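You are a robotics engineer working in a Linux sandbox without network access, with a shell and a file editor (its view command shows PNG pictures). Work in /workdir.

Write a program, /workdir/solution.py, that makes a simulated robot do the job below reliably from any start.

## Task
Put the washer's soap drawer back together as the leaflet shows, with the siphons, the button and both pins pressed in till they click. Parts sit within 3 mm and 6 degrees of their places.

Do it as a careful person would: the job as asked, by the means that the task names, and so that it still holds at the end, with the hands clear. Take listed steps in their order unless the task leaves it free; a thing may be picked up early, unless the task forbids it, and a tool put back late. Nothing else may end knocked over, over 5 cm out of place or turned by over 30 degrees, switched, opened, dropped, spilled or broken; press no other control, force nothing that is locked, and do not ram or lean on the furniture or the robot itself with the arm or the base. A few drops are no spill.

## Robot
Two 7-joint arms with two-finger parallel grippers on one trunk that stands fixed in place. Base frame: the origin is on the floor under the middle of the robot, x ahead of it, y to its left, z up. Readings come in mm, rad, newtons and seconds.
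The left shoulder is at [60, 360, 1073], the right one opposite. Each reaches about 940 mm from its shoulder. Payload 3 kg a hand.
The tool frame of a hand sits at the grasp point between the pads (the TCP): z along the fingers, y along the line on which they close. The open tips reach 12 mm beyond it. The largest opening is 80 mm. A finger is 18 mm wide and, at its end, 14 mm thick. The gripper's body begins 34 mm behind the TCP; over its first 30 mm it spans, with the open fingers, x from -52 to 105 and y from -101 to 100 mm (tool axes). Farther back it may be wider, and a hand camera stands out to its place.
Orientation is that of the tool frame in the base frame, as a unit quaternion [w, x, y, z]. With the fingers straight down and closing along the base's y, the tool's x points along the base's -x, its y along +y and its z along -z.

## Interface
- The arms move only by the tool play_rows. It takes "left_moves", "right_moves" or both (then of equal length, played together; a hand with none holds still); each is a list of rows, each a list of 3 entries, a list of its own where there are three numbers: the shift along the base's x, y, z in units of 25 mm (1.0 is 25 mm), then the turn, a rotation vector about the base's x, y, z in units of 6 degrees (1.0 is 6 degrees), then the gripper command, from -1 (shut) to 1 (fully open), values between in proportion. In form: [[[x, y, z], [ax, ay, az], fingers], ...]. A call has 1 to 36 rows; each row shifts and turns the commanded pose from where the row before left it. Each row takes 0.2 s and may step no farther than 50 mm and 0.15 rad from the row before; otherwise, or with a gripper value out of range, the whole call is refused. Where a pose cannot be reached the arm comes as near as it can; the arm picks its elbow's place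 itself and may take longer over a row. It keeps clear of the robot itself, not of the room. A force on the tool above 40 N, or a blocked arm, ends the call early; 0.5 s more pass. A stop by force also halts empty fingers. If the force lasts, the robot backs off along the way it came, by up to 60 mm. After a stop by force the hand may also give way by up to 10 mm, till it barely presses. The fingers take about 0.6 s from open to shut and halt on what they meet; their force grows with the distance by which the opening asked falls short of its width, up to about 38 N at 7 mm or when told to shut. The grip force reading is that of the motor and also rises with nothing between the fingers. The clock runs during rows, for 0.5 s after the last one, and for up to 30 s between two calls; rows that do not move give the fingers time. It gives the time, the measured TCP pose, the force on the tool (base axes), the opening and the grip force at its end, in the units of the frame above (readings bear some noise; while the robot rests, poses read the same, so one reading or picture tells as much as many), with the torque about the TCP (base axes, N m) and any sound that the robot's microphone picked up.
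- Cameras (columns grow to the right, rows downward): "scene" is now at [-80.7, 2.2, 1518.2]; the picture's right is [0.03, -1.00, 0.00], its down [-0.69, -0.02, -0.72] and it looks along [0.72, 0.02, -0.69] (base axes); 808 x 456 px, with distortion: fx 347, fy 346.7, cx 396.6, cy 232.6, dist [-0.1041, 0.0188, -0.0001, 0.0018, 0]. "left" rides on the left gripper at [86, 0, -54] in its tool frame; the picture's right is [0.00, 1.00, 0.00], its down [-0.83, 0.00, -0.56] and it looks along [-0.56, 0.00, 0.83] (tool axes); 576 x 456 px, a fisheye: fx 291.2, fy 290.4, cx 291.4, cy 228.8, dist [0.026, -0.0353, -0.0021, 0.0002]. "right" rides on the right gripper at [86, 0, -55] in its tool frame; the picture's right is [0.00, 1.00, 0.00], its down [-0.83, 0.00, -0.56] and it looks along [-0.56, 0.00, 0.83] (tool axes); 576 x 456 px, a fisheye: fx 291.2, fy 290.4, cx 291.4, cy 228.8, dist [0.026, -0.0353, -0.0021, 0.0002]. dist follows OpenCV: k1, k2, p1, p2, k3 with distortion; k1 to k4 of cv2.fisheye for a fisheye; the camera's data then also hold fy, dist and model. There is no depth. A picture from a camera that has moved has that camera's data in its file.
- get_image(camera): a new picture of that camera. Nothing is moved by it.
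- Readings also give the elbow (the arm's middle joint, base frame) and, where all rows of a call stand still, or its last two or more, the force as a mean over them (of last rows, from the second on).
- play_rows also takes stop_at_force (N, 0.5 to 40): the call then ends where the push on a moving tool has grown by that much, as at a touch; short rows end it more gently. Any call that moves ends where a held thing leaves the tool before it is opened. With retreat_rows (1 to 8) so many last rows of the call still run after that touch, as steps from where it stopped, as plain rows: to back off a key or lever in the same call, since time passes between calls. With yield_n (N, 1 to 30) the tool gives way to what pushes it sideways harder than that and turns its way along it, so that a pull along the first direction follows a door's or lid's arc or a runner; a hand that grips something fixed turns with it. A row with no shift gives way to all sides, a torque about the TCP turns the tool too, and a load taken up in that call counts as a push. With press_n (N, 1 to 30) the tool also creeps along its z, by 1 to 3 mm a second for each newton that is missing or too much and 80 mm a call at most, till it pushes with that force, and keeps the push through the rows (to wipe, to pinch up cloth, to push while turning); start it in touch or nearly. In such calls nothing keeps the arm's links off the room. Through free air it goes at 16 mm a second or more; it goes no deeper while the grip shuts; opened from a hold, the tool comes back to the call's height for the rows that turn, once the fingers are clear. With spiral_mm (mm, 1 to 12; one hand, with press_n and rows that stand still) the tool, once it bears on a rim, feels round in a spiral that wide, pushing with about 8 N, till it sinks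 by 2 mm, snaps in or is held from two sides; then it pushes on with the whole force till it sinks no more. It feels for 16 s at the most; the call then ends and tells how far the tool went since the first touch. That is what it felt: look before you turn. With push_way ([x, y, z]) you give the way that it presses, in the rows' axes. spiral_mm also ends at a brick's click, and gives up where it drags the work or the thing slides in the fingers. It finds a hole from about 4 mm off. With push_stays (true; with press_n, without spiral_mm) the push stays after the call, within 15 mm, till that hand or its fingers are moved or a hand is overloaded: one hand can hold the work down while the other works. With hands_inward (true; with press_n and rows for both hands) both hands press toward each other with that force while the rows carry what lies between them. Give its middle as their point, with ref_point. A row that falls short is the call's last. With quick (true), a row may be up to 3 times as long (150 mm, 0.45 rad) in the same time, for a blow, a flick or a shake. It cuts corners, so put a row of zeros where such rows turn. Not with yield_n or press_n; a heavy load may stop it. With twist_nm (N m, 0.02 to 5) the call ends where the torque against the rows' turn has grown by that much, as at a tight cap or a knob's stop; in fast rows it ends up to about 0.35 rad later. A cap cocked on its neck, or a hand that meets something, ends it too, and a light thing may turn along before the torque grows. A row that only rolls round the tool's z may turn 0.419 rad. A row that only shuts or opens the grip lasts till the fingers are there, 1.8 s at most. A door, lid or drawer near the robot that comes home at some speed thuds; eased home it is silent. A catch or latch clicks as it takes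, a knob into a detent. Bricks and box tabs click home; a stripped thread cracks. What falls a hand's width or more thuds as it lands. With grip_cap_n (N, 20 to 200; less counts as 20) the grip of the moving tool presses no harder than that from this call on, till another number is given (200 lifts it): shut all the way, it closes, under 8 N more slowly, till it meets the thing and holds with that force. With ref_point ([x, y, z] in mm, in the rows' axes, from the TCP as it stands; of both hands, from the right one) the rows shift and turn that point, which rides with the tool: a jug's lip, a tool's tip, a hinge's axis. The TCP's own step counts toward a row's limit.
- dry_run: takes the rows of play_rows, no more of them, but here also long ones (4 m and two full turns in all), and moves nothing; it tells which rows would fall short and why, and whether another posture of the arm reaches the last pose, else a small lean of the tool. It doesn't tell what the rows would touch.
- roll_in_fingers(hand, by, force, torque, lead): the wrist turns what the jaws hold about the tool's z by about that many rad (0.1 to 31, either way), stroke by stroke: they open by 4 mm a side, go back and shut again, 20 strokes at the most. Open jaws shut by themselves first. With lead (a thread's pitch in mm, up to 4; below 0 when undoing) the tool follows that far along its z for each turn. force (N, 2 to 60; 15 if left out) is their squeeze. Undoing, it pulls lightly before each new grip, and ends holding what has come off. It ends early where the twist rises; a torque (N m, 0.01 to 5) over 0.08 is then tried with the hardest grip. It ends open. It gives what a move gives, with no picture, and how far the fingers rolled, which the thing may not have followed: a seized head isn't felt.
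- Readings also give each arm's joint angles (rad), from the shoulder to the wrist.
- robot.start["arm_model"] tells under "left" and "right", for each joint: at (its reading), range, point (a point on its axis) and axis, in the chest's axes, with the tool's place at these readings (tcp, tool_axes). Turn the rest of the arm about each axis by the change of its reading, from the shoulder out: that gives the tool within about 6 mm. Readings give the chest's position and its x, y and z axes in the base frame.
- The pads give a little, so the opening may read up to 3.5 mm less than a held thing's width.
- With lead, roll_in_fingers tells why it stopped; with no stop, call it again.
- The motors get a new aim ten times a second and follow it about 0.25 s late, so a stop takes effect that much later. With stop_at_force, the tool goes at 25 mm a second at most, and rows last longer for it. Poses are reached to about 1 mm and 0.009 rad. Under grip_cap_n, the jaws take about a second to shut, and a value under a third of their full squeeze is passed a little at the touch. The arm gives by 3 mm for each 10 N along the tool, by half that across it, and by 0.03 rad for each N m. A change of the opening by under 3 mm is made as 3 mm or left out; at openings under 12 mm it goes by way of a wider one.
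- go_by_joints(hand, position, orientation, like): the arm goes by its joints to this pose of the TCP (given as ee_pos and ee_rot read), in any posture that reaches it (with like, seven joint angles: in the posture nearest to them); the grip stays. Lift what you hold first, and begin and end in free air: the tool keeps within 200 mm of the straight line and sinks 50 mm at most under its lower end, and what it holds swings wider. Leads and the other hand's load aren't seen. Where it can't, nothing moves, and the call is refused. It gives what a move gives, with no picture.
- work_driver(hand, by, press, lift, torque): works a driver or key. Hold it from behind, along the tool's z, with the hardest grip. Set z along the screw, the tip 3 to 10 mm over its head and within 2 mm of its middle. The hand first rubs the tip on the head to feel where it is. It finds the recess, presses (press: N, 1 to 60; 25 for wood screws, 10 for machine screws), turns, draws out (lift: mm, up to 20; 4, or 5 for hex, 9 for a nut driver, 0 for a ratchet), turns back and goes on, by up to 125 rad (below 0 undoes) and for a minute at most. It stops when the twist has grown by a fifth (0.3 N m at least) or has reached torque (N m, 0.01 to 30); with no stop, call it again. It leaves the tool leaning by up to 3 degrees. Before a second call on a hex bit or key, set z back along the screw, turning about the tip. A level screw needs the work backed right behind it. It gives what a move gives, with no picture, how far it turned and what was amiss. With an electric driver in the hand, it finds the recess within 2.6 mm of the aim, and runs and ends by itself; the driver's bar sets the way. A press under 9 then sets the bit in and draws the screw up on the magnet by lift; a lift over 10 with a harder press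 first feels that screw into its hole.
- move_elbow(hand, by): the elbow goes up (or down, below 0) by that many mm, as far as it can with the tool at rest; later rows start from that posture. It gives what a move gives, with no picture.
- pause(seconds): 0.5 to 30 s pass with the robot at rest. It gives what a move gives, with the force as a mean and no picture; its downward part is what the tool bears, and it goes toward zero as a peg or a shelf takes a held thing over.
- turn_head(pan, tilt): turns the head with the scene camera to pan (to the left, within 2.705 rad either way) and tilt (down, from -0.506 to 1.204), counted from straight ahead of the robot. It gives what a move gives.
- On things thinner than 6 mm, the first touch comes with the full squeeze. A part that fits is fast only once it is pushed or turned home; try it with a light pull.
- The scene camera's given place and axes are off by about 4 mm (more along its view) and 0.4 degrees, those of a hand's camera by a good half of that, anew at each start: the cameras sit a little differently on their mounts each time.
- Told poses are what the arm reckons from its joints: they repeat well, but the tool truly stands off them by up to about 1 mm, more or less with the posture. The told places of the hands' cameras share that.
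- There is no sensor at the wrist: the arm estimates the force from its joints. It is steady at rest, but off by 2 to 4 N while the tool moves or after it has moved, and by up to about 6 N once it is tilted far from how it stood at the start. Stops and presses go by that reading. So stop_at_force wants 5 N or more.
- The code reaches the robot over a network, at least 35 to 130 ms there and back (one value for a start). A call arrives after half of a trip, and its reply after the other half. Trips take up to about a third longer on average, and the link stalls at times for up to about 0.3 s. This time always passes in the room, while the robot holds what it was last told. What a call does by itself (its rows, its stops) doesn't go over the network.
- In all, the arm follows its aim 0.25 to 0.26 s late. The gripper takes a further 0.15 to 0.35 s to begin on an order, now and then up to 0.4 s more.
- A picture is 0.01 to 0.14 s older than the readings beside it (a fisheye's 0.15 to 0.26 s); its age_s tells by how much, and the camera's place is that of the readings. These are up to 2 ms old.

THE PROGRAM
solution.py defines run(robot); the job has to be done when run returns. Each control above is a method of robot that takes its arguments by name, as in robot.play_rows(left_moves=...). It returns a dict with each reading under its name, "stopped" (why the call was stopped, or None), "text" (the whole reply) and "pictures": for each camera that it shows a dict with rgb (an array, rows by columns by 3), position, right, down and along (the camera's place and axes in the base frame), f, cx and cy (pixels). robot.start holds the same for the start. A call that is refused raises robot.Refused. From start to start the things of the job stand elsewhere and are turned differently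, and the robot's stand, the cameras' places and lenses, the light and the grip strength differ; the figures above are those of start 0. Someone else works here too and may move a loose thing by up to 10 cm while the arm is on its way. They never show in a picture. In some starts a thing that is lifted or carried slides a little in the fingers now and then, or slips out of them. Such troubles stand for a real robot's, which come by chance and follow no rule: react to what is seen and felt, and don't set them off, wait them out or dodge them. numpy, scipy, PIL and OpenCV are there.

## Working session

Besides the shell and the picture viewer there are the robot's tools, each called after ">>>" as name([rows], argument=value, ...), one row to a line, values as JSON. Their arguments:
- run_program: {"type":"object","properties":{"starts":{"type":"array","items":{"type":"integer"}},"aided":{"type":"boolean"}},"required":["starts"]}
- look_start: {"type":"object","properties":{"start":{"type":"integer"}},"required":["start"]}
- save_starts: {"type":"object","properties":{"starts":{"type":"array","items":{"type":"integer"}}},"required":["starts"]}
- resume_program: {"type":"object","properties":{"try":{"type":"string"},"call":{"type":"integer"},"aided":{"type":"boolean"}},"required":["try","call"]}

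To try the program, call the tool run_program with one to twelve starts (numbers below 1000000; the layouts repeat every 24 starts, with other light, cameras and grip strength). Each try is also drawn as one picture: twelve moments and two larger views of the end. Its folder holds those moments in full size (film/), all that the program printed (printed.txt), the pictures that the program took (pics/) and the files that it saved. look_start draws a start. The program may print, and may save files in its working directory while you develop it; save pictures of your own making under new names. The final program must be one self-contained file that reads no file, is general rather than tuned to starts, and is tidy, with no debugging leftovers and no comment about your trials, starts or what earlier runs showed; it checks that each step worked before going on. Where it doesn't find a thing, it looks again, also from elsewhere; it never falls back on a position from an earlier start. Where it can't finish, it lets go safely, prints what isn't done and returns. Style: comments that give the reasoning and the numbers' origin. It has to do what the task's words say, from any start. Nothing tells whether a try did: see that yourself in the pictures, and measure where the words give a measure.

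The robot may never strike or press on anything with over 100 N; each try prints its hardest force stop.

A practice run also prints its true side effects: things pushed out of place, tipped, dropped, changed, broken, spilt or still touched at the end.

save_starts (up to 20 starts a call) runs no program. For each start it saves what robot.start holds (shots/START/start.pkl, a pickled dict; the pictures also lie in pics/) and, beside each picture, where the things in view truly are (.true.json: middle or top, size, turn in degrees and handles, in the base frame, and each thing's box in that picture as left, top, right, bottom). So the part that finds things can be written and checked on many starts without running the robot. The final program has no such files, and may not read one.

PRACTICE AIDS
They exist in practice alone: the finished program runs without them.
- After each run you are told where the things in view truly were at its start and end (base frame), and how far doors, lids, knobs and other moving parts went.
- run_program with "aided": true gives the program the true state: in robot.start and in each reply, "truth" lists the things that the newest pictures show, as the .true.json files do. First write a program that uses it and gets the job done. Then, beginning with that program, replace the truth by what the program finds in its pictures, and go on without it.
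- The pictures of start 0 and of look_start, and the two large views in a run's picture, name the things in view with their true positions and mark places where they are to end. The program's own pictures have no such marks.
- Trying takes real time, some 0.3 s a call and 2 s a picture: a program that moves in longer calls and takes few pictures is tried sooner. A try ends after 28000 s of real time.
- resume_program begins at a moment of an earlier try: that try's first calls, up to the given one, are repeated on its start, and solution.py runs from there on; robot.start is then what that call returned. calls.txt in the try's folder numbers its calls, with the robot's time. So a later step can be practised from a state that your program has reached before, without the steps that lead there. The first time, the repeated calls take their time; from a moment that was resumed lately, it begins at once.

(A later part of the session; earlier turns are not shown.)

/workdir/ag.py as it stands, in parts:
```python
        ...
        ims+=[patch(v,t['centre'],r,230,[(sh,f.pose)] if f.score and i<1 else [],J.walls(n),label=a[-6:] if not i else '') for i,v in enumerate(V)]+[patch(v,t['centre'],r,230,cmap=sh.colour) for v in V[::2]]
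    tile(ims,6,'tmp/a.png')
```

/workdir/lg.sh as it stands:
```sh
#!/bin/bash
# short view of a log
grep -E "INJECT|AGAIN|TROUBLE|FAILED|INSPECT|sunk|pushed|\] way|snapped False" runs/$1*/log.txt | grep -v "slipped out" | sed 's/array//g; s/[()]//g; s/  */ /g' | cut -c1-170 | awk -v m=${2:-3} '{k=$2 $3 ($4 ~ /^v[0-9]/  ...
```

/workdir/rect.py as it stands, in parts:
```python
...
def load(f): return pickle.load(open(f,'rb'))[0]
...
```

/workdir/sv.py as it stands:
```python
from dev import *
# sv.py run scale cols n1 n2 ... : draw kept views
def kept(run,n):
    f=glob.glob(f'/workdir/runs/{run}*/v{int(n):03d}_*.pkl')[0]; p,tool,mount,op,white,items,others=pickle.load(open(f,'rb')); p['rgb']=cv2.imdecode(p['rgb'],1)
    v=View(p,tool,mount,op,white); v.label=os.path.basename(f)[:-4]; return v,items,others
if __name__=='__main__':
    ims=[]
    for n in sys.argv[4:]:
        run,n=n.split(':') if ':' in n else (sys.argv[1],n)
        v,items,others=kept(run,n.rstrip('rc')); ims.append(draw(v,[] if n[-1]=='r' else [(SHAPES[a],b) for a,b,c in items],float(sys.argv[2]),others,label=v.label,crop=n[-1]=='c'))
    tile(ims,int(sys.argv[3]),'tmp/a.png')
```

>>> run_program(starts=[74,75,76,79,80,81,82,83,84,86,87,88])

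```text
start 74: the program ran to its end; ended at 771 s after 404 calls; force stops 0; side effects: none; picture: runs/032_start74/film.png
truly, at the start (base frame, mm): soap drawer body middle [721.0, 29.0, 772.0], turned 83.0 degrees; strainer middle [628.0, 300.0, 778.0], turned -88.0 degrees; gel gate middle [629.0, 250.0, 779.0], turned -88.0 degrees; prewash divider middle [626.0, 349.0, 778.0], turned -88.0 degrees; softener cup middle [530.0, 431.0, 762.0], turned -171.0 degrees; bleach cup middle [418.0, 239.0, 762.0], turned -157.0 degrees; cup cover middle [431.0, -117.0, 749.0], turned 62.0 degrees; drawer front middle [779.0, -198.0, 775.0], turned 178.0 degrees; softener siphon middle [510.0, -379.0, 751.0], turned 65.0 degrees; bleach siphon middle [595.0, -274.0, 751.0], turned 55.0 degrees; release button middle [438.0, -300.0, 751.0], turned -146.0 degrees; locking pin middle [655.0, -163.0, 748.0], turned -75.0 degrees; locking pin middle [541.0, -157.0, 748.0], turned -132.0 degrees; draining block middle [628.0, 300.0, 751.0], turned -88.0 degrees; pin holder middle [630.0, -350.0, 752.0], turned -90.0 degrees; leaflet middle [926.0, 76.0, 873.0], turned -91.0 degrees
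truly, at the end (base frame, mm): soap drawer body middle [653.0, 51.0, 772.0], turned 158.0 degrees; strainer middle [752.0, 41.0, 776.0], turned 158.0 degrees; gel gate middle [689.0, 65.0, 777.0], turned -22.0 degrees; prewash divider middle [634.0, 89.0, 777.0], turned 158.0 degrees; softener cup middle [671.0, 1.0, 766.0], turned -22.0 degrees; bleach cup middle [608.0, 28.0, 766.0], turned 158.0 degrees; cup cover middle [640.0, 14.0, 804.0], turned 158.0 degrees; drawer front middle [544.0, 94.0, 775.0], turned 158.0 degrees; softener siphon middle [671.0, 1.0, 781.0], turned 157.0 degrees; bleach siphon middle [608.0, 28.0, 781.0], turned 149.0 degrees; release button middle [733.0, -23.0, 794.0], turned -112.0 degrees; locking pin middle [574.0, 128.0, 796.0], turned -121.0 degrees; locking pin middle [543.0, 50.0, 796.0], turned -122.0 degrees; pin holder middle [630.0, -350.0, 752.0], turned -90.0 degrees; draining block middle [628.0, 299.0, 751.0], turned -88.0 degrees
All parts were fitted.

start 75: the program ran to its end; ended at 717 s after 386 calls; force stops 0; side effects: none; picture: runs/032_start75/film.png
truly, at the start (base frame, mm): soap drawer body middle [660.0, 189.0, 772.0], turned 82.0 degrees; strainer middle [638.0, 425.0, 778.0], turned -91.0 degrees; gel gate middle [637.0, 375.0, 779.0], turned -91.0 degrees; prewash divider middle [639.0, 475.0, 778.0], turned -91.0 degrees; softener cup middle [547.0, 591.0, 762.0], turned 140.0 degrees; bleach cup middle [502.0, 344.0, 762.0], turned 4.0 degrees; cup cover middle [498.0, 196.0, 749.0], turned -78.0 degrees; drawer front middle [789.0, -24.0, 775.0], turned 178.0 degrees; softener siphon middle [506.0, -5.0, 751.0], turned 84.0 degrees; bleach siphon middle [621.0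, 10.0, 751.0], turned -72.0 degrees; release button middle [685.0, -315.0, 751.0], turned -24.0 degrees; locking pin middle [736.0, -175.0, 748.0], turned -104.0 degrees; locking pin middle [683.0, -43.0, 748.0], turned -95.0 degrees; pin holder middle [680.0, -250.0, 752.0], turned -90.0 degrees; leaflet middle [955.0, 50.0, 873.0], turned -92.0 degrees; draining block middle [638.0, 425.0, 751.0], turned -91.0 degrees
truly, at the end (base frame, mm): soap drawer body middle [699.0, 227.0, 772.0], turned -174.0 degrees; strainer middle [790.0, 264.0, 776.0], turned -174.0 degrees; gel gate middle [724.0, 257.0, 777.0], turned -174.0 degrees; prewash divider middle [664.0, 251.0, 777.0], turned -174.0 degrees; softener cup middle [739.0, 192.0, 766.0], turned -174.0 degrees; bleach cup middle [670.0, 185.0, 766.0], turned -174.0 degrees; cup cover middle [704.0, 188.0, 804.0], turned 6.0 degrees; drawer front middle [582.0, 214.0, 775.0], turned -174.0 degrees; softener siphon middle [739.0, 192.0, 781.0], turned 159.0 degrees; bleach siphon middle [670.0, 185.0, 781.0], turned -176.0 degrees; release button middle [805.0, 199.0, 794.0], turned -83.0 degrees; locking pin middle [602.0, 174.0, 796.0], turned -75.0 degrees; locking pin middle [593.0, 258.0, 796.0], turned -94.0 degrees; draining block middle [638.0, 425.0, 751.0], turned -91.0 degrees
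All parts were fitted.

start 76: the program ran to its end; ended at 877 s after 446 calls; force stops 2, the hardest at 40 N; side effects: none; picture: runs/032_start76/film.png
truly, at the start (base frame, mm): soap drawer body middle [793.0, 140.0, 772.0], turned 93.0 degrees; strainer middle [694.0, 366.0, 778.0], turned -87.0 degrees; gel gate middle [697.0, 316.0, 779.0], turned -87.0 degrees; prewash divider middle [691.0, 416.0, 778.0], turned -87.0 degrees; softener cup middle [628.0, 511.0, 762.0], turned -159.0 degrees; bleach cup middle [549.0, 430.0, 762.0], turned -177.0 degrees; cup cover middle [628.0, -25.0, 749.0], turned -97.0 degrees; drawer front middle [837.0, -131.0, 775.0], turned -105.0 degrees; softener siphon middle [709.0, -188.0, 751.0], turned 155.0 degrees; bleach siphon middle [523.0, -334.0, 751.0], turned 129.0 degrees; release button middle [582.0, -269.0, 751.0], turned -46.0 degrees; locking pin middle [715.0, -31.0, 748.0], turned 4.0 degrees; locking pin middle [900.0, -215.0, 748.0], turned -20.0 degrees; pin holder middle [730.0, -300.0, 752.0], turned -90.0 degrees; draining block middle [694.0, 366.0, 751.0], turned -87.0 degrees
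truly, at the end (base frame, mm): soap drawer body middle [697.0, 185.0, 772.0], turned -175.0 degrees; strainer middle [791.0, 220.0, 776.0], turned -175.0 degrees; gel gate middle [724.0, 215.0, 777.0], turned -175.0 degrees; prewash divider middle [664.0, 209.0, 777.0], turned -175.0 degrees; softener cup middle [737.0, 149.0, 766.0], turned 5.0 degrees; bleach cup middle [668.0, 143.0, 766.0], turned 6.0 degrees; cup cover middle [703.0, 147.0, 804.0], turned 5.0 degrees; drawer front middle [580.0, 174.0, 775.0], turned -175.0 degrees; softener siphon middle [737.0, 149.0, 781.0], turned -175.0 degrees; bleach siphon middle [668.0, 143.0, 781.0], turned -175.0 degrees; release button middle [803.0, 155.0, 794.0], turned -22.0 degrees; locking pin middle [600.0, 134.0, 796.0], turned -73.0 degrees; locking pin middle [593.0, 218.0, 796.0], turned 162.0 degrees
All parts were fitted.

start 79: the program ran to its end; ended at 899 s after 463 calls; force stops 0; side effects: none; picture: runs/032_start79/film.png
truly, at the start (base frame, mm): soap drawer body middle [805.0, -85.0, 772.0], turned 82.0 degrees; strainer middle [782.0, 188.0, 778.0], turned -111.0 degrees; gel gate middle [764.0, 141.0, 779.0], turned -111.0 degrees; prewash divider middle [800.0, 234.0, 778.0], turned -111.0 degrees; softener cup middle [632.0, -55.0, 762.0], turned -131.0 degrees; bleach cup middle [594.0, 231.0, 762.0], turned 31.0 degrees; cup cover middle [536.0, 39.0, 749.0], turned -98.0 degrees; drawer front middle [923.0, -356.0, 775.0], turned 135.0 degrees; softener siphon middle [573.0, -323.0, 751.0], turned -39.0 degrees; bleach siphon middle [645.0, -470.0, 751.0], turned 96.0 degrees; release button middle [629.0, -403.0, 751.0], turned -130.0 degrees;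 locking pin middle [540.0, -99.0, 748.0], turned 155.0 degrees; locking pin middle [749.0, -470.0, 748.0], turned -173.0 degrees; draining block middle [782.0, 188.0, 751.0], turned -111.0 degrees; pin holder middle [730.0, -400.0, 752.0], turned -90.0 degrees
truly, at the end (base frame, mm): soap drawer body middle [636.0, -58.0, 772.0], turned 49.0 degrees; strainer middle [593.0, -148.0, 776.0], turned 49.0 degrees; gel gate middle [637.0, -97.0, 777.0], turned 49.0 degrees; prewash divider middle [677.0, -52.0, 777.0], turned 49.0 degrees; softener cup middle [582.0, -59.0, 766.0], turned 49.0 degrees; bleach cup middle [628.0, -7.0, 766.0], turned 49.0 degrees; cup cover middle [605.0, -33.0, 804.0], turned -131.0 degrees; drawer front middle [713.0, 31.0, 775.0], turned 48.0 degrees; softener siphon middle [582.0, -59.0, 781.0], turned -134.0 degrees; bleach siphon middle [628.0, -7.0, 781.0], turned -129.0 degrees; release button middle [539.0, -109.0, 794.0], turned 155.0 degrees; locking pin middle [734.0, -9.0, 796.0], turned 148.0 degrees; locking pin middle [671.0, 46.0, 796.0], turned 129.0 degrees
All parts were fitted.

start 80: the program ran to its end; ended at 974 s after 501 calls; force stops 0; side effects: none; picture: runs/032_start80/film.png
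truly, at the start (base frame, mm): soap drawer body middle [594.0, 128.0, 772.0], turned -174.0 degrees; strainer middle [724.0, 355.0, 778.0], turned -87.0 degrees; gel gate middle [726.0, 305.0, 779.0], turned -87.0 degrees; prewash divider middle [722.0, 405.0, 778.0], turned -87.0 degrees; softener cup middle [584.0, 319.0, 762.0], turned -64.0 degrees; bleach cup middle [491.0, 420.0, 762.0], turned -94.0 degrees; cup cover middle [812.0, 78.0, 749.0], turned -110.0 degrees; drawer front middle [852.0, -335.0, 775.0], turned 169.0 degrees; softener siphon middle [522.0, -12.0, 751.0], turned -85.0 degrees; bleach siphon middle [697.0, -71.0, 751.0], turned 162.0 degrees; release button middle [498.0, -304.0, 751.0], turned -100.0 degrees; locking pin middle [639.0, -408.0, 748.0], turned -88.0 degrees; locking pin middle [618.0, -161.0, 748.0], turned 109.0 degrees; pin holder middle [680.0, -350.0, 752.0], turned -90.0 degrees; draining block middle [724.0, 355.0, 751.0], turned -87.0 degrees
truly, at the end (base frame, mm): soap drawer body middle [593.0, 127.0, 772.0], turned -173.0 degrees; strainer middle [684.0, 165.0, 776.0], turned -173.0 degrees; gel gate middle [618.0, 158.0, 777.0], turned -173.0 degrees; prewash divider middle [558.0, 151.0, 777.0], turned -173.0 degrees; softener cup middle [633.0, 92.0, 766.0], turned 7.0 degrees; bleach cup middle [565.0, 84.0, 766.0], turned 7.0 degrees; cup cover middle [599.0, 88.0, 804.0], turned 6.0 degrees; drawer front middle [477.0, 113.0, 775.0], turned -174.0 degrees; softener siphon middle [633.0, 92.0, 781.0], turned -174.0 degrees; bleach siphon middle [565.0, 84.0, 781.0], turned -174.0 degrees; release button middle [699.0, 100.0, 794.0], turned 98.0 degrees; locking pin middle [487.0, 157.0, 796.0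], turned 83.0 degrees; locking pin middle [497.0, 73.0, 796.0], turned -97.0 degrees; pin holder middle [680.0, -350.0, 752.0], turned -90.0 degrees
All parts were fitted.

start 81: the program ran to its end; ended at 175 s after 74 calls; force stops 0; side effects: none; picture: runs/032_start81/film.png
truly, at the start (base frame, mm): soap drawer body middle [703.0, -70.0, 772.0], turned 11.0 degrees; strainer middle [726.0, 332.0, 778.0], turned -80.0 degrees; gel gate middle [734.0, 283.0, 779.0], turned -80.0 degrees; prewash divider middle [717.0, 381.0, 778.0], turned -80.0 degrees; softener cup middle [613.0, 470.0, 762.0], turned 70.0 degrees; bleach cup middle [534.0, 369.0, 762.0], turned 91.0 degrees; cup cover middle [559.0, 93.0, 749.0], turned -161.0 degrees; drawer front middle [547.0, -460.0, 775.0], turned 50.0 degrees; softener siphon middle [445.0, -131.0, 751.0], turned -86.0 degrees; bleach siphon middle [656.0, -203.0, 751.0], turned -30.0 degrees; release button middle [846.0, -281.0, 751.0], turned -89.0 degrees; locking pin middle [760.0, -210.0, 748.0], turned -168.0 degrees; locking pin middle [559.0, -192.0, 748.0], turned 82.0 degrees; pin holder middle [680.0, -350.0, 752.0], turned -90.0 degrees; draining block middle [726.0, 332.0, 751.0], turned -80.0 degrees
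truly, at the end (base frame, mm): soap drawer body middle [631.0, -15.0, 772.0], turned -154.0 degrees; strainer middle [726.0, 332.0, 778.0], turned -80.0 degrees; gel gate middle [627.0, 10.0, 764.0], turned 102.0 degrees; prewash divider middle [591.0, -4.0, 777.0], turned 26.0 degrees; softener cup middle [613.0, 470.0, 762.0], turned 70.0 degrees; bleach cup middle [534.0, 369.0, 762.0], turned 91.0 degrees; cup cover middle [559.0, 93.0, 749.0], turned -161.0 degrees; drawer front middle [547.0, -460.0, 775.0], turned 50.0 degrees; softener siphon middle [445.0, -131.0, 751.0], turned -86.0 degrees; bleach siphon middle [656.0, -203.0, 751.0], turned -30.0 degrees; release button middle [846.0, -281.0, 751.0], turned -89.0 degrees; locking pin middle [760.0, -210.0, 748.0], turned -168.0 degrees; locking pin middle [559.0, -192.0, 748.0], turned 82.0 degrees; pin holder middle [680.0, -350.0, 752.0], turned -90.0 degrees
Stopped: the gate lies where the fingers cannot get at it.
Not fitted: gate, strainer, bleach cup, softener cup, bleach siphon, softener siphon, cover, button, front, first pin, second pin.

start 82: the program ran to its end; ended at 754 s after 409 calls; force stops 0; side effects: none; picture: runs/032_start82/film.png
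truly, at the start (base frame, mm): soap drawer body middle [790.0, 26.0, 772.0], turned -84.0 degrees; strainer middle [819.0, 292.0, 778.0], turned -72.0 degrees; gel gate middle [835.0, 244.0, 779.0], turned -72.0 degrees; prewash divider middle [804.0, 339.0, 778.0], turned -72.0 degrees; softener cup middle [537.0, 197.0, 762.0], turned 6.0 degrees; bleach cup middle [496.0, 46.0, 762.0], turned -123.0 degrees; cup cover middle [595.0, -106.0, 749.0], turned 36.0 degrees; drawer front middle [834.0, -218.0, 775.0], turned -179.0 degrees; softener siphon middle [737.0, -319.0, 751.0], turned -175.0 degrees; bleach siphon middle [687.0, -233.0, 751.0], turned 117.0 degrees; release button middle [818.0, -354.0, 751.0], turned 171.0 degrees; locking pin middle [621.0, -254.0, 748.0], turned 169.0 degrees; locking pin middle [597.0, -341.0, 748.0], turned 78.0 degrees; pin holder middle [730.0, -400.0, 752.0], turned -90.0 degrees; draining block middle [819.0, 292.0, 751.0], turned -72.0 degrees
truly, at the end (base frame, mm): soap drawer body middle [679.0, 139.0, 772.0], turned -84.0 degrees; strainer middle [641.0, 231.0, 776.0], turned -83.0 degrees; gel gate middle [649.0, 164.0, 777.0], turned -83.0 degrees; prewash divider middle [655.0, 105.0, 777.0], turned -83.0 degrees; softener cup middle [714.0, 179.0, 766.0], turned 96.0 degrees; bleach cup middle [723.0, 111.0, 766.0], turned 96.0 degrees; cup cover middle [718.0, 144.0, 804.0], turned 96.0 degrees; drawer front middle [692.0, 22.0, 775.0], turned -84.0 degrees; softener siphon middle [714.0, 179.0, 781.0], turned -82.0 degrees; bleach siphon middle [723.0, 111.0, 781.0], turned -84.0 degrees; release button middle [707.0, 245.0, 794.0], turned -158.0 degrees; locking pin middle [649.0, 33.0, 796.0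], turned 180.0 degrees; locking pin middle [732.0, 43.0, 796.0], turned 177.0 degrees
All parts were fitted.

start 83: the program ran to its end; ended at 685 s after 385 calls; force stops 0; side effects: none; picture: runs/032_start83/film.png
truly, at the start (base frame, mm): soap drawer body middle [588.0, 143.0, 772.0], turned 79.0 degrees; strainer middle [660.0, 383.0, 778.0], turned -69.0 degrees; gel gate middle [678.0, 337.0, 779.0], turned -69.0 degrees; prewash divider middle [642.0, 430.0, 778.0], turned -69.0 degrees; softener cup middle [782.0, 213.0, 762.0], turned 98.0 degrees; bleach cup middle [642.0, 559.0, 762.0], turned -89.0 degrees; cup cover middle [484.0, 485.0, 749.0], turned 68.0 degrees; drawer front middle [618.0, -335.0, 775.0], turned 98.0 degrees; softener siphon middle [789.0, -87.0, 751.0], turned -106.0 degrees; bleach siphon middle [442.0, 167.0, 751.0], turned 131.0 degrees; release button middle [515.0, -116.0, 751.0], turned 12.0 degrees; locking pin middle [745.0, -30.0, 748.0], turned -102.0 degrees; locking pin middle [541.0, -237.0, 748.0], turned 149.0 degrees; draining block middle [660.0, 383.0, 751.0], turned -69.0 degrees; pin holder middle [680.0, -250.0, 752.0], turned -90.0 degrees
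truly, at the end (base frame, mm): soap drawer body middle [601.0, 110.0, 772.0], turned -116.0 degrees; strainer middle [619.0, 208.0, 776.0], turned -116.0 degrees; gel gate middle [589.0, 147.0, 777.0], turned -116.0 degrees; prewash divider middle [562.0, 93.0, 777.0], turned -116.0 degrees; softener cup middle [652.0, 125.0, 766.0], turned 64.0 degrees; bleach cup middle [621.0, 63.0, 766.0], turned -116.0 degrees; cup cover middle [637.0, 94.0, 804.0], turned 63.0 degrees; drawer front middle [550.0, 5.0, 775.0], turned -116.0 degrees; softener siphon middle [652.0, 125.0, 781.0], turned -117.0 degrees; bleach siphon middle [621.0, 63.0, 781.0], turned -114.0 degrees; release button middle [682.0, 184.0, 794.0], turned 154.0 degrees; locking pin middle [594.0, 0.0, 796.0], turned 143.0 degrees; locking pin middle [519.0, 37.0, 796.0], turned 147.0 degrees; draining block middle [660.0, 384.0, 751.0], turned -69.0 degrees
All parts were fitted.

start 84: the program ran to its end; ended at 840 s after 439 calls; force stops 0; side effects: none; picture: runs/032_start84/film.png
truly, at the start (base frame, mm): soap drawer body middle [797.0, 30.0, 772.0], turned 138.0 degrees; strainer middle [735.0, 294.0, 778.0], turned -113.0 degrees; gel gate middle [716.0, 248.0, 779.0], turned -113.0 degrees; prewash divider middle [755.0, 341.0, 778.0], turned -113.0 degrees; softener cup middle [562.0, 383.0, 762.0], turned 172.0 degrees; bleach cup middle [592.0, 150.0, 762.0], turned 109.0 degrees; cup cover middle [571.0, -9.0, 749.0], turned 60.0 degrees; drawer front middle [836.0, -205.0, 775.0], turned -170.0 degrees; softener siphon middle [677.0, -162.0, 751.0], turned 109.0 degrees; bleach siphon middle [741.0, -186.0, 751.0], turned -83.0 degrees; release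 button middle [676.0, -244.0, 751.0], turned -141.0 degrees; locking pin middle [572.0, -376.0, 748.0], turned -80.0 degrees; locking pin middle [543.0, -310.0, 748.0], turned -149.0 degrees; draining block middle [735.0, 294.0, 751.0], turned -113.0 degrees
truly, at the end (base frame, mm): soap drawer body middle [688.0, 129.0, 772.0], turned 153.0 degrees; strainer middle [785.0, 110.0, 776.0], turned 153.0 degrees; gel gate middle [725.0, 140.0, 777.0], turned 153.0 degrees; prewash divider middle [672.0, 168.0, 777.0], turned 153.0 degrees; softener cup middle [702.0, 77.0, 766.0], turned 153.0 degrees; bleach cup middle [640.0, 108.0, 766.0], turned 153.0 degrees; cup cover middle [671.0, 93.0, 804.0], turned 153.0 degrees; drawer front middle [583.0, 182.0, 775.0], turned 153.0 degrees; softener siphon middle [702.0, 77.0, 781.0], turned 141.0 degrees; bleach siphon middle [640.0, 108.0, 781.0], turned 147.0 degrees; release button middle [761.0, 47.0, 794.0], turned -102.0 degrees; locking pin middle [578.0, 137.0, 797.0], turned -114.0 degrees; locking pin middle [617.0, 212.0, 796.0], turned -128.0 degrees
All parts were fitted.

start 86: the program ran to its end; ended at 758 s after 402 calls; force stops 0; side effects: none; picture: runs/032_start86/film.png
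truly, at the start (base frame, mm): soap drawer body middle [524.0, 65.0, 772.0], turned 26.0 degrees; strainer middle [708.0, 343.0, 778.0], turned -105.0 degrees; gel gate middle [695.0, 295.0, 779.0], turned -105.0 degrees; prewash divider middle [721.0, 391.0, 778.0], turned -105.0 degrees; softener cup middle [718.0, -11.0, 762.0], turned 122.0 degrees; bleach cup middle [482.0, 376.0, 762.0], turned -117.0 degrees; cup cover middle [693.0, -217.0, 749.0], turned -11.0 degrees; drawer front middle [410.0, -149.0, 775.0], turned 1.0 degrees; softener siphon middle [695.0, -434.0, 751.0], turned 179.0 degrees; bleach siphon middle [555.0, -423.0, 751.0], turned -169.0 degrees; release button middle [856.0, -284.0, 751.0], turned -26.0 degrees; locking pin middle [769.0, -343.0, 748.0], turned -110.0 degrees; locking pin middle [549.0, -98.0, 748.0], turned -40.0 degrees; draining block middle [708.0, 343.0, 751.0], turned -105.0 degrees; pin holder middle [630.0, -350.0, 752.0], turned -90.0 degrees
truly, at the end (base frame, mm): soap drawer body middle [526.0, 67.0, 772.0], turned 26.0 degrees; strainer middle [451.0, 1.0, 776.0], turned 26.0 degrees; gel gate middle [512.0, 30.0, 777.0], turned 26.0 degrees; prewash divider middle [566.0, 56.0, 777.0], turned 26.0 degrees; softener cup middle [476.0, 87.0, 766.0], turned -154.0 degrees; bleach cup middle [539.0, 117.0, 766.0], turned -154.0 degrees; cup cover middle [508.0, 102.0, 804.0], turned 26.0 degrees; drawer front middle [632.0, 118.0, 775.0], turned 26.0 degrees; softener siphon middle [476.0, 87.0, 781.0], turned -156.0 degrees; bleach siphon middle [539.0, 117.0, 781.0], turned -150.0 degrees; release button middle [417.0, 58.0, 794.0], turned 116.0 degrees; locking pin middle [636.0, 73.0, 796.0],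 turned 127.0 degrees; locking pin middle [599.0, 149.0, 796.0], turned 121.0 degrees; pin holder middle [630.0, -350.0, 752.0], turned -90.0 degrees
All parts were fitted.

start 87: the program ran to its end; ended at 738 s after 397 calls; force stops 0; side effects: none; picture: runs/032_start87/film.png
truly, at the start (base frame, mm): soap drawer body middle [728.0, 112.0, 772.0], turned 106.0 degrees; strainer middle [766.0, 354.0, 778.0], turned -59.0 degrees; gel gate middle [792.0, 311.0, 779.0], turned -59.0 degrees; prewash divider middle [740.0, 397.0, 778.0], turned -59.0 degrees; softener cup middle [483.0, 297.0, 762.0], turned -119.0 degrees; bleach cup middle [507.0, 482.0, 762.0], turned 77.0 degrees; cup cover middle [513.0, 138.0, 749.0], turned -93.0 degrees; drawer front middle [726.0, -137.0, 775.0], turned 176.0 degrees; softener siphon middle [590.0, -88.0, 751.0], turned 112.0 degrees; bleach siphon middle [520.0, 3.0, 751.0], turned 141.0 degrees; release button middle [648.0, -307.0, 751.0], turned -32.0 degrees; locking pin middle [484.0, -172.0, 748.0], turned -114.0 degrees; locking pin middle [661.0, -70.0, 748.0], turned -106.0 degrees; pin holder middle [680.0, -250.0, 752.0], turned -90.0 degrees; leaflet middle [959.0, -3.0, 873.0], turned -85.0 degrees; draining block middle [766.0, 354.0, 751.0], turned -59.0 degrees
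truly, at the end (base frame, mm): soap drawer body middle [665.0, 177.0, 772.0], turned -75.0 degrees; strainer middle [614.0, 263.0, 776.0], turned -75.0 degrees; gel gate middle [631.0, 198.0, 777.0], turned -74.0 degrees; prewash divider middle [648.0, 140.0, 777.0], turned -74.0 degrees; softener cup middle [692.0, 223.0, 766.0], turned -75.0 degrees; bleach cup middle [712.0, 157.0, 766.0], turned 105.0 degrees; cup cover middle [702.0, 189.0, 804.0], turned 106.0 degrees; drawer front middle [696.0, 64.0, 775.0], turned -75.0 degrees; softener siphon middle [692.0, 223.0, 781.0], turned -72.0 degrees; bleach siphon middle [712.0, 157.0, 781.0], turned -77.0 degrees; release button middle [675.0, 287.0, 794.0], turned -164.0 degrees; locking pin middle [733.0, 91.0, 796.0], turned -155.0 degrees; locking pin middle [652.0, 69.0, 796.0], turned -145.0 degrees
All parts were fitted.

start 88: the program ran to its end; ended at 843 s after 430 calls; force stops 0; side effects: none; picture: runs/032_start88/film.png
truly, at the start (base frame, mm): soap drawer body middle [780.0, 63.0, 772.0], turned -156.0 degrees; strainer middle [610.0, 415.0, 778.0], turned -86.0 degrees; gel gate middle [613.0, 365.0, 779.0], turned -86.0 degrees; prewash divider middle [607.0, 465.0, 778.0], turned -86.0 degrees; softener cup middle [509.0, 379.0, 762.0], turned -98.0 degrees; bleach cup middle [688.0, 578.0, 762.0], turned 17.0 degrees; cup cover middle [541.0, 59.0, 749.0], turned -52.0 degrees; drawer front middle [570.0, -160.0, 775.0], turned 10.0 degrees; softener siphon middle [833.0, -104.0, 751.0], turned 75.0 degrees; bleach siphon middle [590.0, -284.0, 751.0], turned 165.0 degrees; release button middle [772.0, -191.0, 751.0], turned 70.0 degrees; locking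 pin middle [762.0, -111.0, 748.0], turned -8.0 degrees; locking pin middle [651.0, -194.0, 748.0], turned -91.0 degrees; pin holder middle [730.0, -250.0, 752.0], turned -90.0 degrees; draining block middle [610.0, 415.0, 751.0], turned -86.0 degrees
truly, at the end (base frame, mm): soap drawer body middle [707.0, 136.0, 772.0], turned 102.0 degrees; strainer middle [754.0, 47.0, 776.0], turned 102.0 degrees; gel gate middle [740.0, 114.0, 777.0], turned 102.0 degrees; prewash divider middle [727.0, 172.0, 777.0], turned 102.0 degrees; softener cup middle [676.0, 93.0, 766.0], turned 102.0 degrees; bleach cup middle [662.0, 160.0, 766.0], turned -78.0 degrees; cup cover middle [669.0, 126.0, 804.0], turned 102.0 degrees; drawer front middle [684.0, 251.0, 775.0], turned 103.0 degrees; softener siphon middle [676.0, 93.0, 781.0], turned 110.0 degrees; bleach siphon middle [662.0, 160.0, 781.0], turned 130.0 degrees; release button middle [690.0, 27.0, 794.0], turned -164.0 degrees; locking pin middle [727.0, 244.0, 796.0], turned -180.0 degrees; locking pin middle [645.0, 226.0, 796.0], turned 173.0 degrees; draining block middle [610.0, 415.0, 751.0], turned -86.0 degrees
All parts were fitted.
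```

```bash
cd /workdir; rm -rf tmp/src_032; cp -r src tmp/src_032; for s in 74 75 76 79 80 81 82 83 84 86 87 88; do echo "--- $s"; ./lg.sh 032_start$s 2 | grep -v INSPECT; grep -E "slipped|limit at" runs/032_start$s/log.txt | cut -c1-110; done; sed -n 8,40p runs/032_start81/log.txt | cut -c1-190
```

```text
--- 74
--- 75
[171] TROUBLE the softener siphon was not where it had been
[182] AGAIN softener siphon v037 0.93 [542.2 -48.5 748.8] tilt 87 in body [187. 257.1 8.8] true []
--- 76
[236] TROUBLE the button was not where it had been
[244] AGAIN button v052 0.81 [ 546.4 -203.5 748.9] tilt 89 in body [181.2 369.3 8.9] true []
[362] AGAIN second pin v076 0.65 [ 834.9 -161.2 756.4] tilt 180 in body [-110.7 347. 16.4] true []
[362] way second pin right pinch w6 o18 lean-15 [0.5 0.3 5.9] [-0.2 -0.1 1. ]
[374] TROUBLE the left hand met something on its way
[379] TROUBLE the left hand met something on its way
[392] AGAIN second pin v083 0.62 [576.6 -83.4 747.4] tilt 92 in body [142. 252.4 7.4] true []
[354] TROUBLE the second pin slipped out of the fingers
[373]    >> stopped in row 21 (left hand): the force on the tool passed its limit at 40 N (the readings are fr
[378]    >> stopped in row 21 (left hand): the force on the tool passed its limit at 40 N (the readings are fr
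--- 79
[52] TROUBLE the body was not where it had been
[60] AGAIN body v008 0.87 [725.6 -56.9 766.5] tilt 0 in body [20.2 83.2 26.5] true []
[338] way front right seat w8 o24 lean-30 [ 6.9 0. 74.4] [-0. -0.5 -0.9]
--- 80
[226] way cover left seat w12 o28 lean10 [ 0. 0. 20.4] [-0. -0.2 -1. ]
[300] AGAIN front v075 0.71 [ 642.5 -188.1 769.3] tilt 113 in body [-10. 318.8 29.3] true []
[300] way front left pinch w53 o65 lean15 [-11.8 0. 35.1] [1. 0. 0.1]
[319] TROUBLE the fingers closed to 0.0 mm on the front, not 8
[330] TROUBLE the fingers closed to 0.0 mm on the front, not 8
[344] AGAIN front v085 0.89 [614.6 -55.5 771.5] tilt 91 in body [ 3. 183.8 31.5] true []
[344] way front left pinch w53 o65 lean0 [-11.4 0. 36.9] [1. 0. 0.]
[347] TROUBLE the first pin was not where it had been
[358] AGAIN first pin v090 0.72 [ 579.9 -142.2 747.4] tilt 90 in body [ 47.1 266.2 7.4] true []
[453] AGAIN second pin v109 0.82 [ 609.1 -269.9 747.1] tilt 90 in body [ 32.5 396.1 7.1] true []
[292] TROUBLE the front slipped out of the fingers
[445] TROUBLE the second pin slipped out of the fingers
--- 81
[73] AGAIN gate v010 0.72 [627.1 9.6 764.8] tilt 109 in body [ -4.9 -24.1 24.8] true []
[73] FAILED dy' else self.freeing_movesname
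[65] TROUBLE the gate slipped out of the fingers
--- 82
[22] TROUBLE the body was not where it had been
[30] AGAIN body v002 0.90 [767.3 -22.7 766.5] tilt 0 in body [ 49.2 -28.6 26.5] true []
--- 83
--- 84
[272] TROUBLE the button was not where it had been
[280] AGAIN button v058 0.82 [ 741.5 -188.7 749.7] tilt 90 in body [-190.7 256.9 9.7] true []
--- 86
[196] TROUBLE the cover was not where it had been
[204] AGAIN cover v042 0.93 [ 680.1 -134.8 750. ] tilt 0 in body [ 52.8 -250.6 10. ] true []
--- 87
--- 88
[22] TROUBLE the body was not where it had been
[30] AGAIN body v002 0.91 [719.9 83.6 767.4] tilt 0 in body [ 50. -43. 27.4] true []
[36] locate divider v004 0.99 0.99/89 [ 2.5 -0.4 -0.5 -0.  -1.2  0.5]
[41] grasp divider 43.3 44.0
[43] travel left 900 2.6 0.5 [-0.3  0.9  1.   1.8 -0.9  1.  -1.6]
[44] locate body v005 0.93 0.93/296 [ 0.2 -0.2 -0.8  0.   0.   0.2]
[44] load divider v006 0.99/148 [-0.6 -0.   1.1 -0.2  1.3  0. ] 43.3
[46] locate body v007 0.95 0.95/301 [ 0.2  0.  -1.3  0.   0.  -0.1]
[46] load divider v008 0.98/148 [-0.6  0.   1.  -0.2  1.3 -0. ] 43.3
[48] down [-0.7 -0.5 54.1 -0.1 -0.   0.2] F [ 1.7  0.8 -0.6] 43.3
[51] down [ 0.2 -0.1  0.5  0.  -0.   0.2] F [-0.1 -1.   3.1] 43.3
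[54] SEATED divider true []
[54] == checkpoint gate
[55] travel left 856 1.0 0.2 [-0.5  0.8  0.7  1.7 -0.7  0.9 -0.9]
[56] locate gate v009 1.00 1.00/90 [-1.7 -0.6 -0.6 -0.1  1.  -0.2]
[61] grasp gate 31.2 32.0
[63]    >> stopped in row 13 (left hand): the held thing left the tool; the commanded pose is now the measured one
[65] TROUBLE the gate slipped out of the fingers
[66] travel left 927 0.4 0.3 [-0.3  0.9  1.1  1.6 -0.9  1.2 -2.6]
[68] travel left 930 0.5 0.5 [-0.2  0.8  0.9  1.7 -0.7  1.1 -1.2]
[73] AGAIN gate v010 0.72 [627.1   9.6 764.8] tilt 109 in body [ -4.9 -24.1  24.8] true []
[73] FAILED dy' else self.freeing_moves(name)
                                                     ~~~~~~~~~~~~~~~~~~^^^^^^
  File "solution.py", line 1451, in freeing_moves
    raise Stuck(f'the {name} lies where the fingers cannot get at it')
<run_path>.Stuck: the gate lies where the fingers cannot get at it
```

```bash
cd /workdir; python ag.py 032_start81:10 030_start85:10; sed -n '/^\[354\]/,/^\[400\]/p' runs/032_start76/log.txt | cut -c1-200; echo; sed -n '/^\[292\]/,/^\[375\]/p' runs/032_start80/log.txt | cut -c1-200
```

```text
[354] TROUBLE the second pin slipped out of the fingers
[355] travel right 829 2.0 0.2 [-0.2  1.1  1.   1.  -0.9  1.4 -2.6]
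[357] travel right 930 0.7 0.1 [-0.2  1.1  0.9  1.  -0.8  1.3 -1.6]
[362] AGAIN second pin v076 0.65 [ 834.9 -161.2  756.4] tilt 180 in body [-110.7  347.    16.4] true []
[362] way second pin right pinch w6 o18 lean-15 [0.5 0.3 5.9] [-0.2 -0.1  1. ]
[364] locate second pin v080 0.75 0.75/59 [ 0.4  0.3 -0.   0.   0.   0. ]
[369] grasp second pin 5.2 5.997518914955435
[371] travel right 786 1.6 0.3 [-0.8  1.4  1.2  1.8  0.4  0.7  1.6]
[372] load second pin v081 0.97/33 [ 0.1 -0.   1.2  0.1  0.1  0.1] 5.2
[373]    >> stopped in row 21 (left hand): the force on the tool passed its limit at 40 N (the readings are from after the stop); the commanded pose is now the measured one
[373] travel left 933 21.2 0.4 [ 0.6  0.9 -0.5  1.7  1.9  1.7 -0.9]
[374] TROUBLE the left hand met something on its way
[376] travel right 869 0.4 0.3 [-0.8  1.4  1.2  1.8  0.4  0.7  1.6]
[377] load second pin v082 1.00/32 [ 0.  -0.   1.2 -0.   0.2  0.1] 5.2
[378]    >> stopped in row 21 (left hand): the force on the tool passed its limit at 40 N (the readings are from after the stop); the commanded pose is now the measured one
[378] travel left 934 20.7 0.2 [ 0.6  0.9 -0.6  1.7  1.9  1.7 -0.9]
[379] TROUBLE the left hand met something on its way
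[381] travel right 787 0.9 0.3 [ 0.   1.1  0.8  1.4 -0.9  1.7 -0. ]
[382]    >> stopped in row 14 (right hand): felt
[385] travel right 821 2.3 0.2 [-0.7  1.1  1.5  2.  -1.2  1.3 -2.5]
[387] travel right 930 1.1 0.4 [-0.7  0.9  1.4  2.  -1.   1.2 -1. ]
[389] travel right 929 1.2 0.3 [-0.6  0.7  1.2  2.  -0.8  1.   0.5]
[391] travel right 930 1.0 0.1 [-0.5  0.5  1.   2.1 -0.5  0.9  1.9]
[392] AGAIN second pin v083 0.62 [576.6 -83.4 747.4] tilt 92 in body [142.  252.4   7.4] true []
[393] travel right 931 1.4 0.2 [-2.3  1.1  2.1  2.5 -0.9  1.5  0.3]
[395] locate second pin v087 0.84 0.84/57 [ 0.  -0.8 -1.1 -0.2  0.  -0. ]
[400] grasp second pin 4.9 6.0

[292] TROUBLE the front slipped out of the fingers
[300] AGAIN front v075 0.71 [ 642.5 -188.1  769.3] tilt 113 in body [-10.  318.8  29.3] true []
[300] way front left pinch w53 o65 lean15 [-11.8   0.   35.1] [1.  0.  0.1]
[303] locate front v079 0.77 0.80/279 [-0.1  1.   0.3  0.2 -0.   0.1]
[308] grasp front 51.3 53.00000000000001
[310] travel left 833 0.9 0.2 [-0.1  1.4  1.   1.1 -0.1  0.9 -1. ]
[311] load front v080 0.52/298 [-2.8  0.   0.   0.1  2.9  0.4] 51.3
[311] load front v081 0.67/272 [-10.2  -1.1   2.4  -0.    4.6   0. ] 51.3
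[314] load front v082 0.56/545 [ 0.5  0.6 -0.9 -0.3  0.4 -0.2] 24.4
[316] meet [-0.4 -0.3 -0.8 -0.   0.3 -0.1]
[317] grasp front 0.0 8
[319] TROUBLE the fingers closed to 0.0 mm on the front, not 8
[321] travel left 820 0.5 0.4 [-0.1  1.4  1.   1.2 -0.1  0.9 -1. ]
[322] load front v083 0.68/276 [ 0.4  0.   0.2 -0.8  2.  -0.6] 51.3
[325] load front v084 0.47/537 [ 0.5  0.7  0.1 -0.1  0.1  0.1] 23.9
[327] meet [-0.4 -0.6  0.7  0.2 -0.  -0. ]
[328] grasp front 0.0 8
[330] TROUBLE the fingers closed to 0.0 mm on the front, not 8
[333]    >> stopped in row 8 (left hand): felt
[341] travel right 930 0.9 0.4 [ 1.3  0.6 -0.9  1.9  0.6  0.9 -0.4]
[343] travel right 929 0.3 0.4 [ 1.5  0.8 -1.1  1.9  0.8  1.1  1. ]
[344] AGAIN front v085 0.89 [614.6 -55.5 771.5] tilt 91 in body [  3.  183.8  31.5] true []
[344] way front left pinch w53 o65 lean0 [-11.4   0.   36.9] [1. 0. 0.]
[345] travel right 930 1.5 0.5 [ 2.   0.6 -2.5  2.6  0.4  1.1 -0.8]
[347] locate front v089 0.85 0.91/276 [-0.1 -0.2  1.5  0.3  0.   0. ]
[347] TROUBLE the first pin was not where it had been
[348] unwind right 0 [ 2.   0.6 -2.5  2.6  0.4  1.1 -0.8]
[358] AGAIN first pin v090 0.72 [ 579.9 -142.2  747.4] tilt 90 in body [ 47.1 266.2   7.4] true []
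[358] way front left pinch w53 o65 lean0 [-11.4   0.   36.9] [1. 0. 0.]
[359] travel right 930 0.8 0.3 [ 0.4 -0.7 -0.8  2.6 -0.5  1.2 -0. ]
[360] travel left 826 1.3 0.3 [ 0.1  0.9  0.7  1.6 -0.7  0.9 -0.5]
[361] locate front v094 0.97 0.98/275 [-0.   0.2 -0.1  0.1  0.   0. ]
[366] grasp front 51.5 53.00000000000001
[368] travel left 835 0.9 0.2 [-0.1  1.5  1.1  1.1 -0.2  1.  -0.9]
[369] load front v095 0.44/304 [-1.9 -0.1 -0.5 -0.  -1.6 -0.1] 51.5
[370] travel right 888 0.2 0.5 [ 2.4 -1.5 -1.8  1.3 -0.5  1.4 -2.6]
[372] load front v096 0.58/580 [-0.4  0.4 -1.6 -0.  -1.7  0.1] 24.4
[374] meet [ 0.9 -0.  -0.1  0.2 -0.3  0.1]
[375] grasp front 7.6 8Traceback (most recent call last):
  File "/workdir/ag.py", line 23, in <module>
    n,J,V,t,f,place=case(*a.split(':')); sh=SHAPES[n]; r=sh.radius+22
                    ~~~~^^^^^^^^^^^^^^^
  File "/workdir/ag.py", line 8, in case
    V=[kept(run,x[1:])[0] for x in ks]; t=min(tr,key=lambda t: np.linalg.norm(t['centre'][:2]-place[:2])+1000*any(apart(J.pose(m),shift(*t['centre']))<20 for m in J.standing() if 'pin' in m and 'pin' in n and m!='pin holder'))
                                          ~~~^^^^^^^^^^^^^^^^^^^^^^^^^^^^^^^^^^^^^^^^^^^^^^^^^^^^^^^^^^^^^^^^^^^^^^^^^^^^^^^^^^^^^^^^^^^^^^^^^^^^^^^^^^^^^^^^^^^^^^^^^^^^^^^^^^^^^^^^^^^^^^^^^^^^^^^^^^^^^^^^^^^^^^^^^^^^^^^^^^^^^
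TypeError: 'NoneType' object is not iterable
```

View /workdir/tmp/a.png

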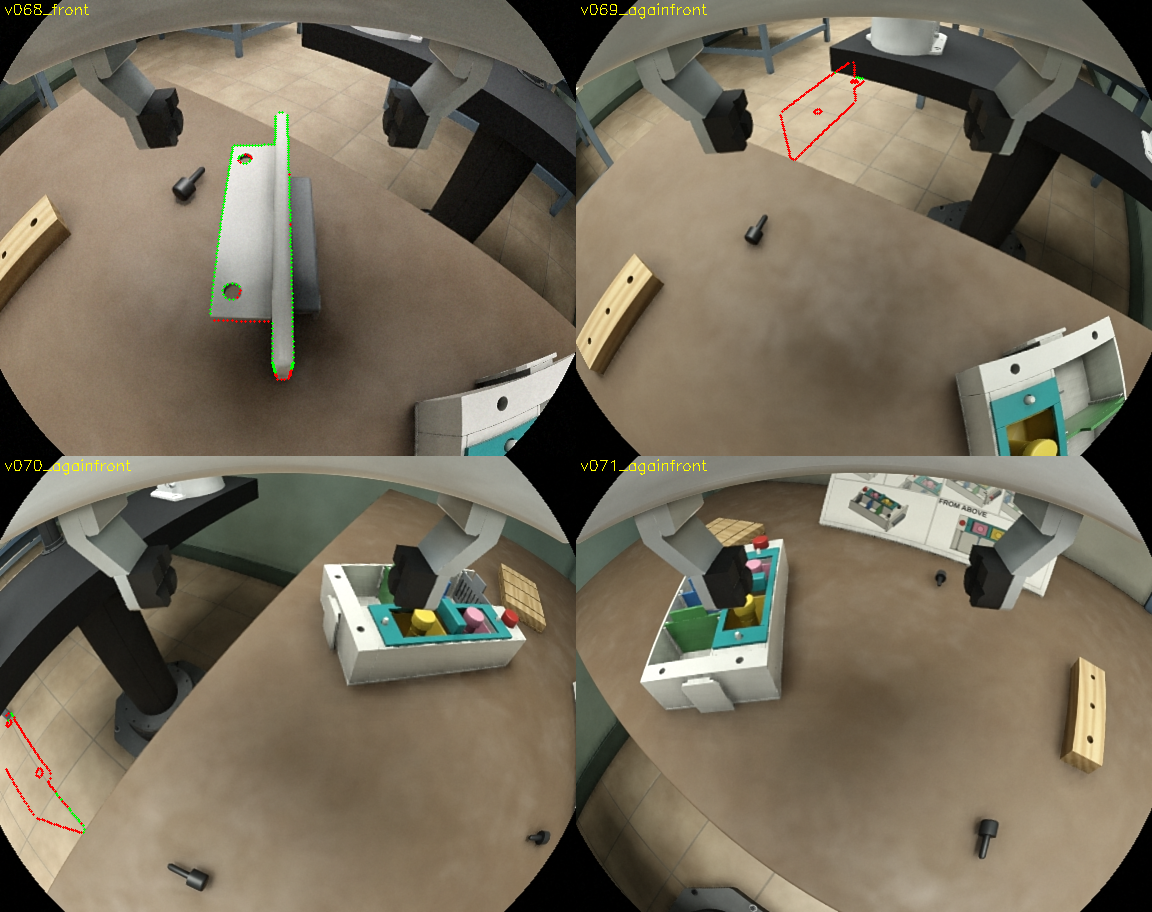

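```bash
cd /workdir; sed -i 's/t=min(tr,key=/t={"centre":apply(pose,SHAPES[n].middle)} if not tr else min(tr,key=/' ag.py; sed -i 's/r=sh.radius+22/r=sh.radius+40/; s/r,230,\[/r,285,[/; s/\]+\[patch(v,t\[.centre.\],r,230,cmap=sh.colour) for v in V\[::2\]\]/]/; s/tile(ims,6/tile(ims,4/' ag.py; python ag.py 032_start81:10 030_start85:10
```

```text
(no output)
```

View /workdir/tmp/a.png

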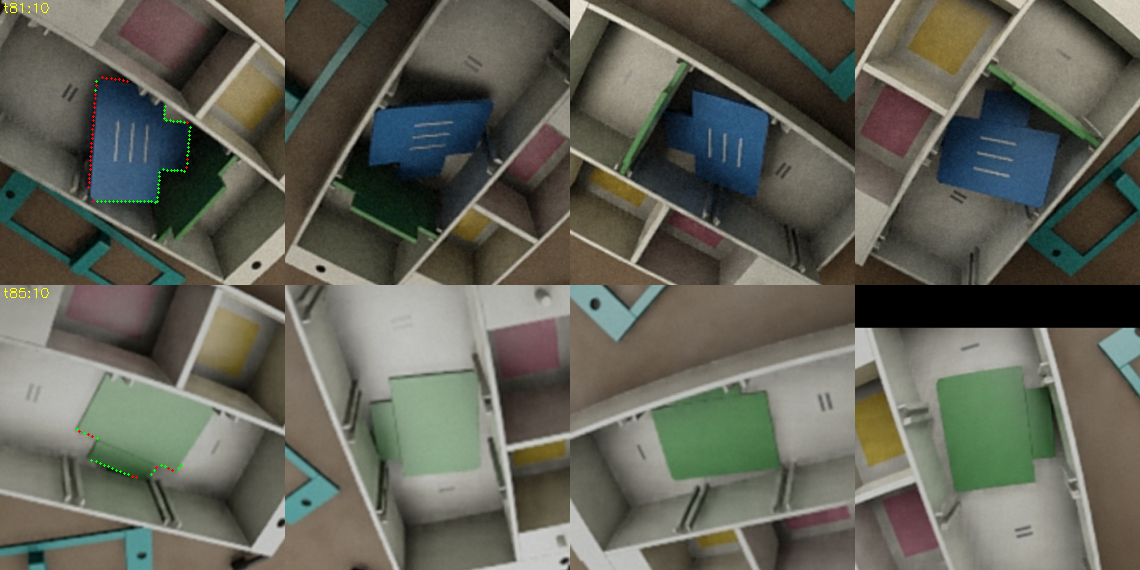

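```bash
cd /workdir; sed -n '370,380p' runs/032_start76/calls.txt; ls runs/032_start76/film; python sv.py 032_start76 1 2 81 82 032_start80:80 032_start80:81 032_start80:82 032_start80:84; python - <<'EOF'
from sv import *
v,items,o=kept('032_start76',81); print(v.tool.round(2)); print(items[0][1].round(2))
c=pickle.load(open('runs/032_start76/end.pkl','rb')); print({n:T[:3,3].round() for n,T in c[0].items()})
EOF
```

```text
370 699.5 s play_rows
371 704.4 s play_rows
372 704.5 s get_image
373 709.7 s play_rows
374 711.4 s play_rows
375 716.2 s play_rows
376 717.6 s play_rows
377 717.7 s get_image
378 722.5 s play_rows
379 724.0 s play_rows
380 728.3 s play_rows
00_0s.png
01_43s.png
02_79s.png
03_115s.png
04_161s.png
05_199s.png
06_289s.png
07_361s.png
08_503s.png
09_693s.png
10_776s.png
11_877s.png
[[  0.47   0.88  -0.06 679.5 ]
 [  0.14  -0.     0.99 -81.4 ]
 [  0.87  -0.47  -0.12 869.3 ]
 [  0.     0.     0.     1.  ]]
[[ -0.03   1.     0.06 678.81]
 [ -0.11  -0.07   0.99 -85.95]
 [  0.99   0.03   0.11 868.1 ]
 [  0.     0.     0.     1.  ]]
{'leaflet': array([947.,  82., 740.]), 'body': array([701., 184., 740.]), 'draining block': array([694., 366., 740.]), 'pin holder': array([ 730., -300.,  740.])}
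```

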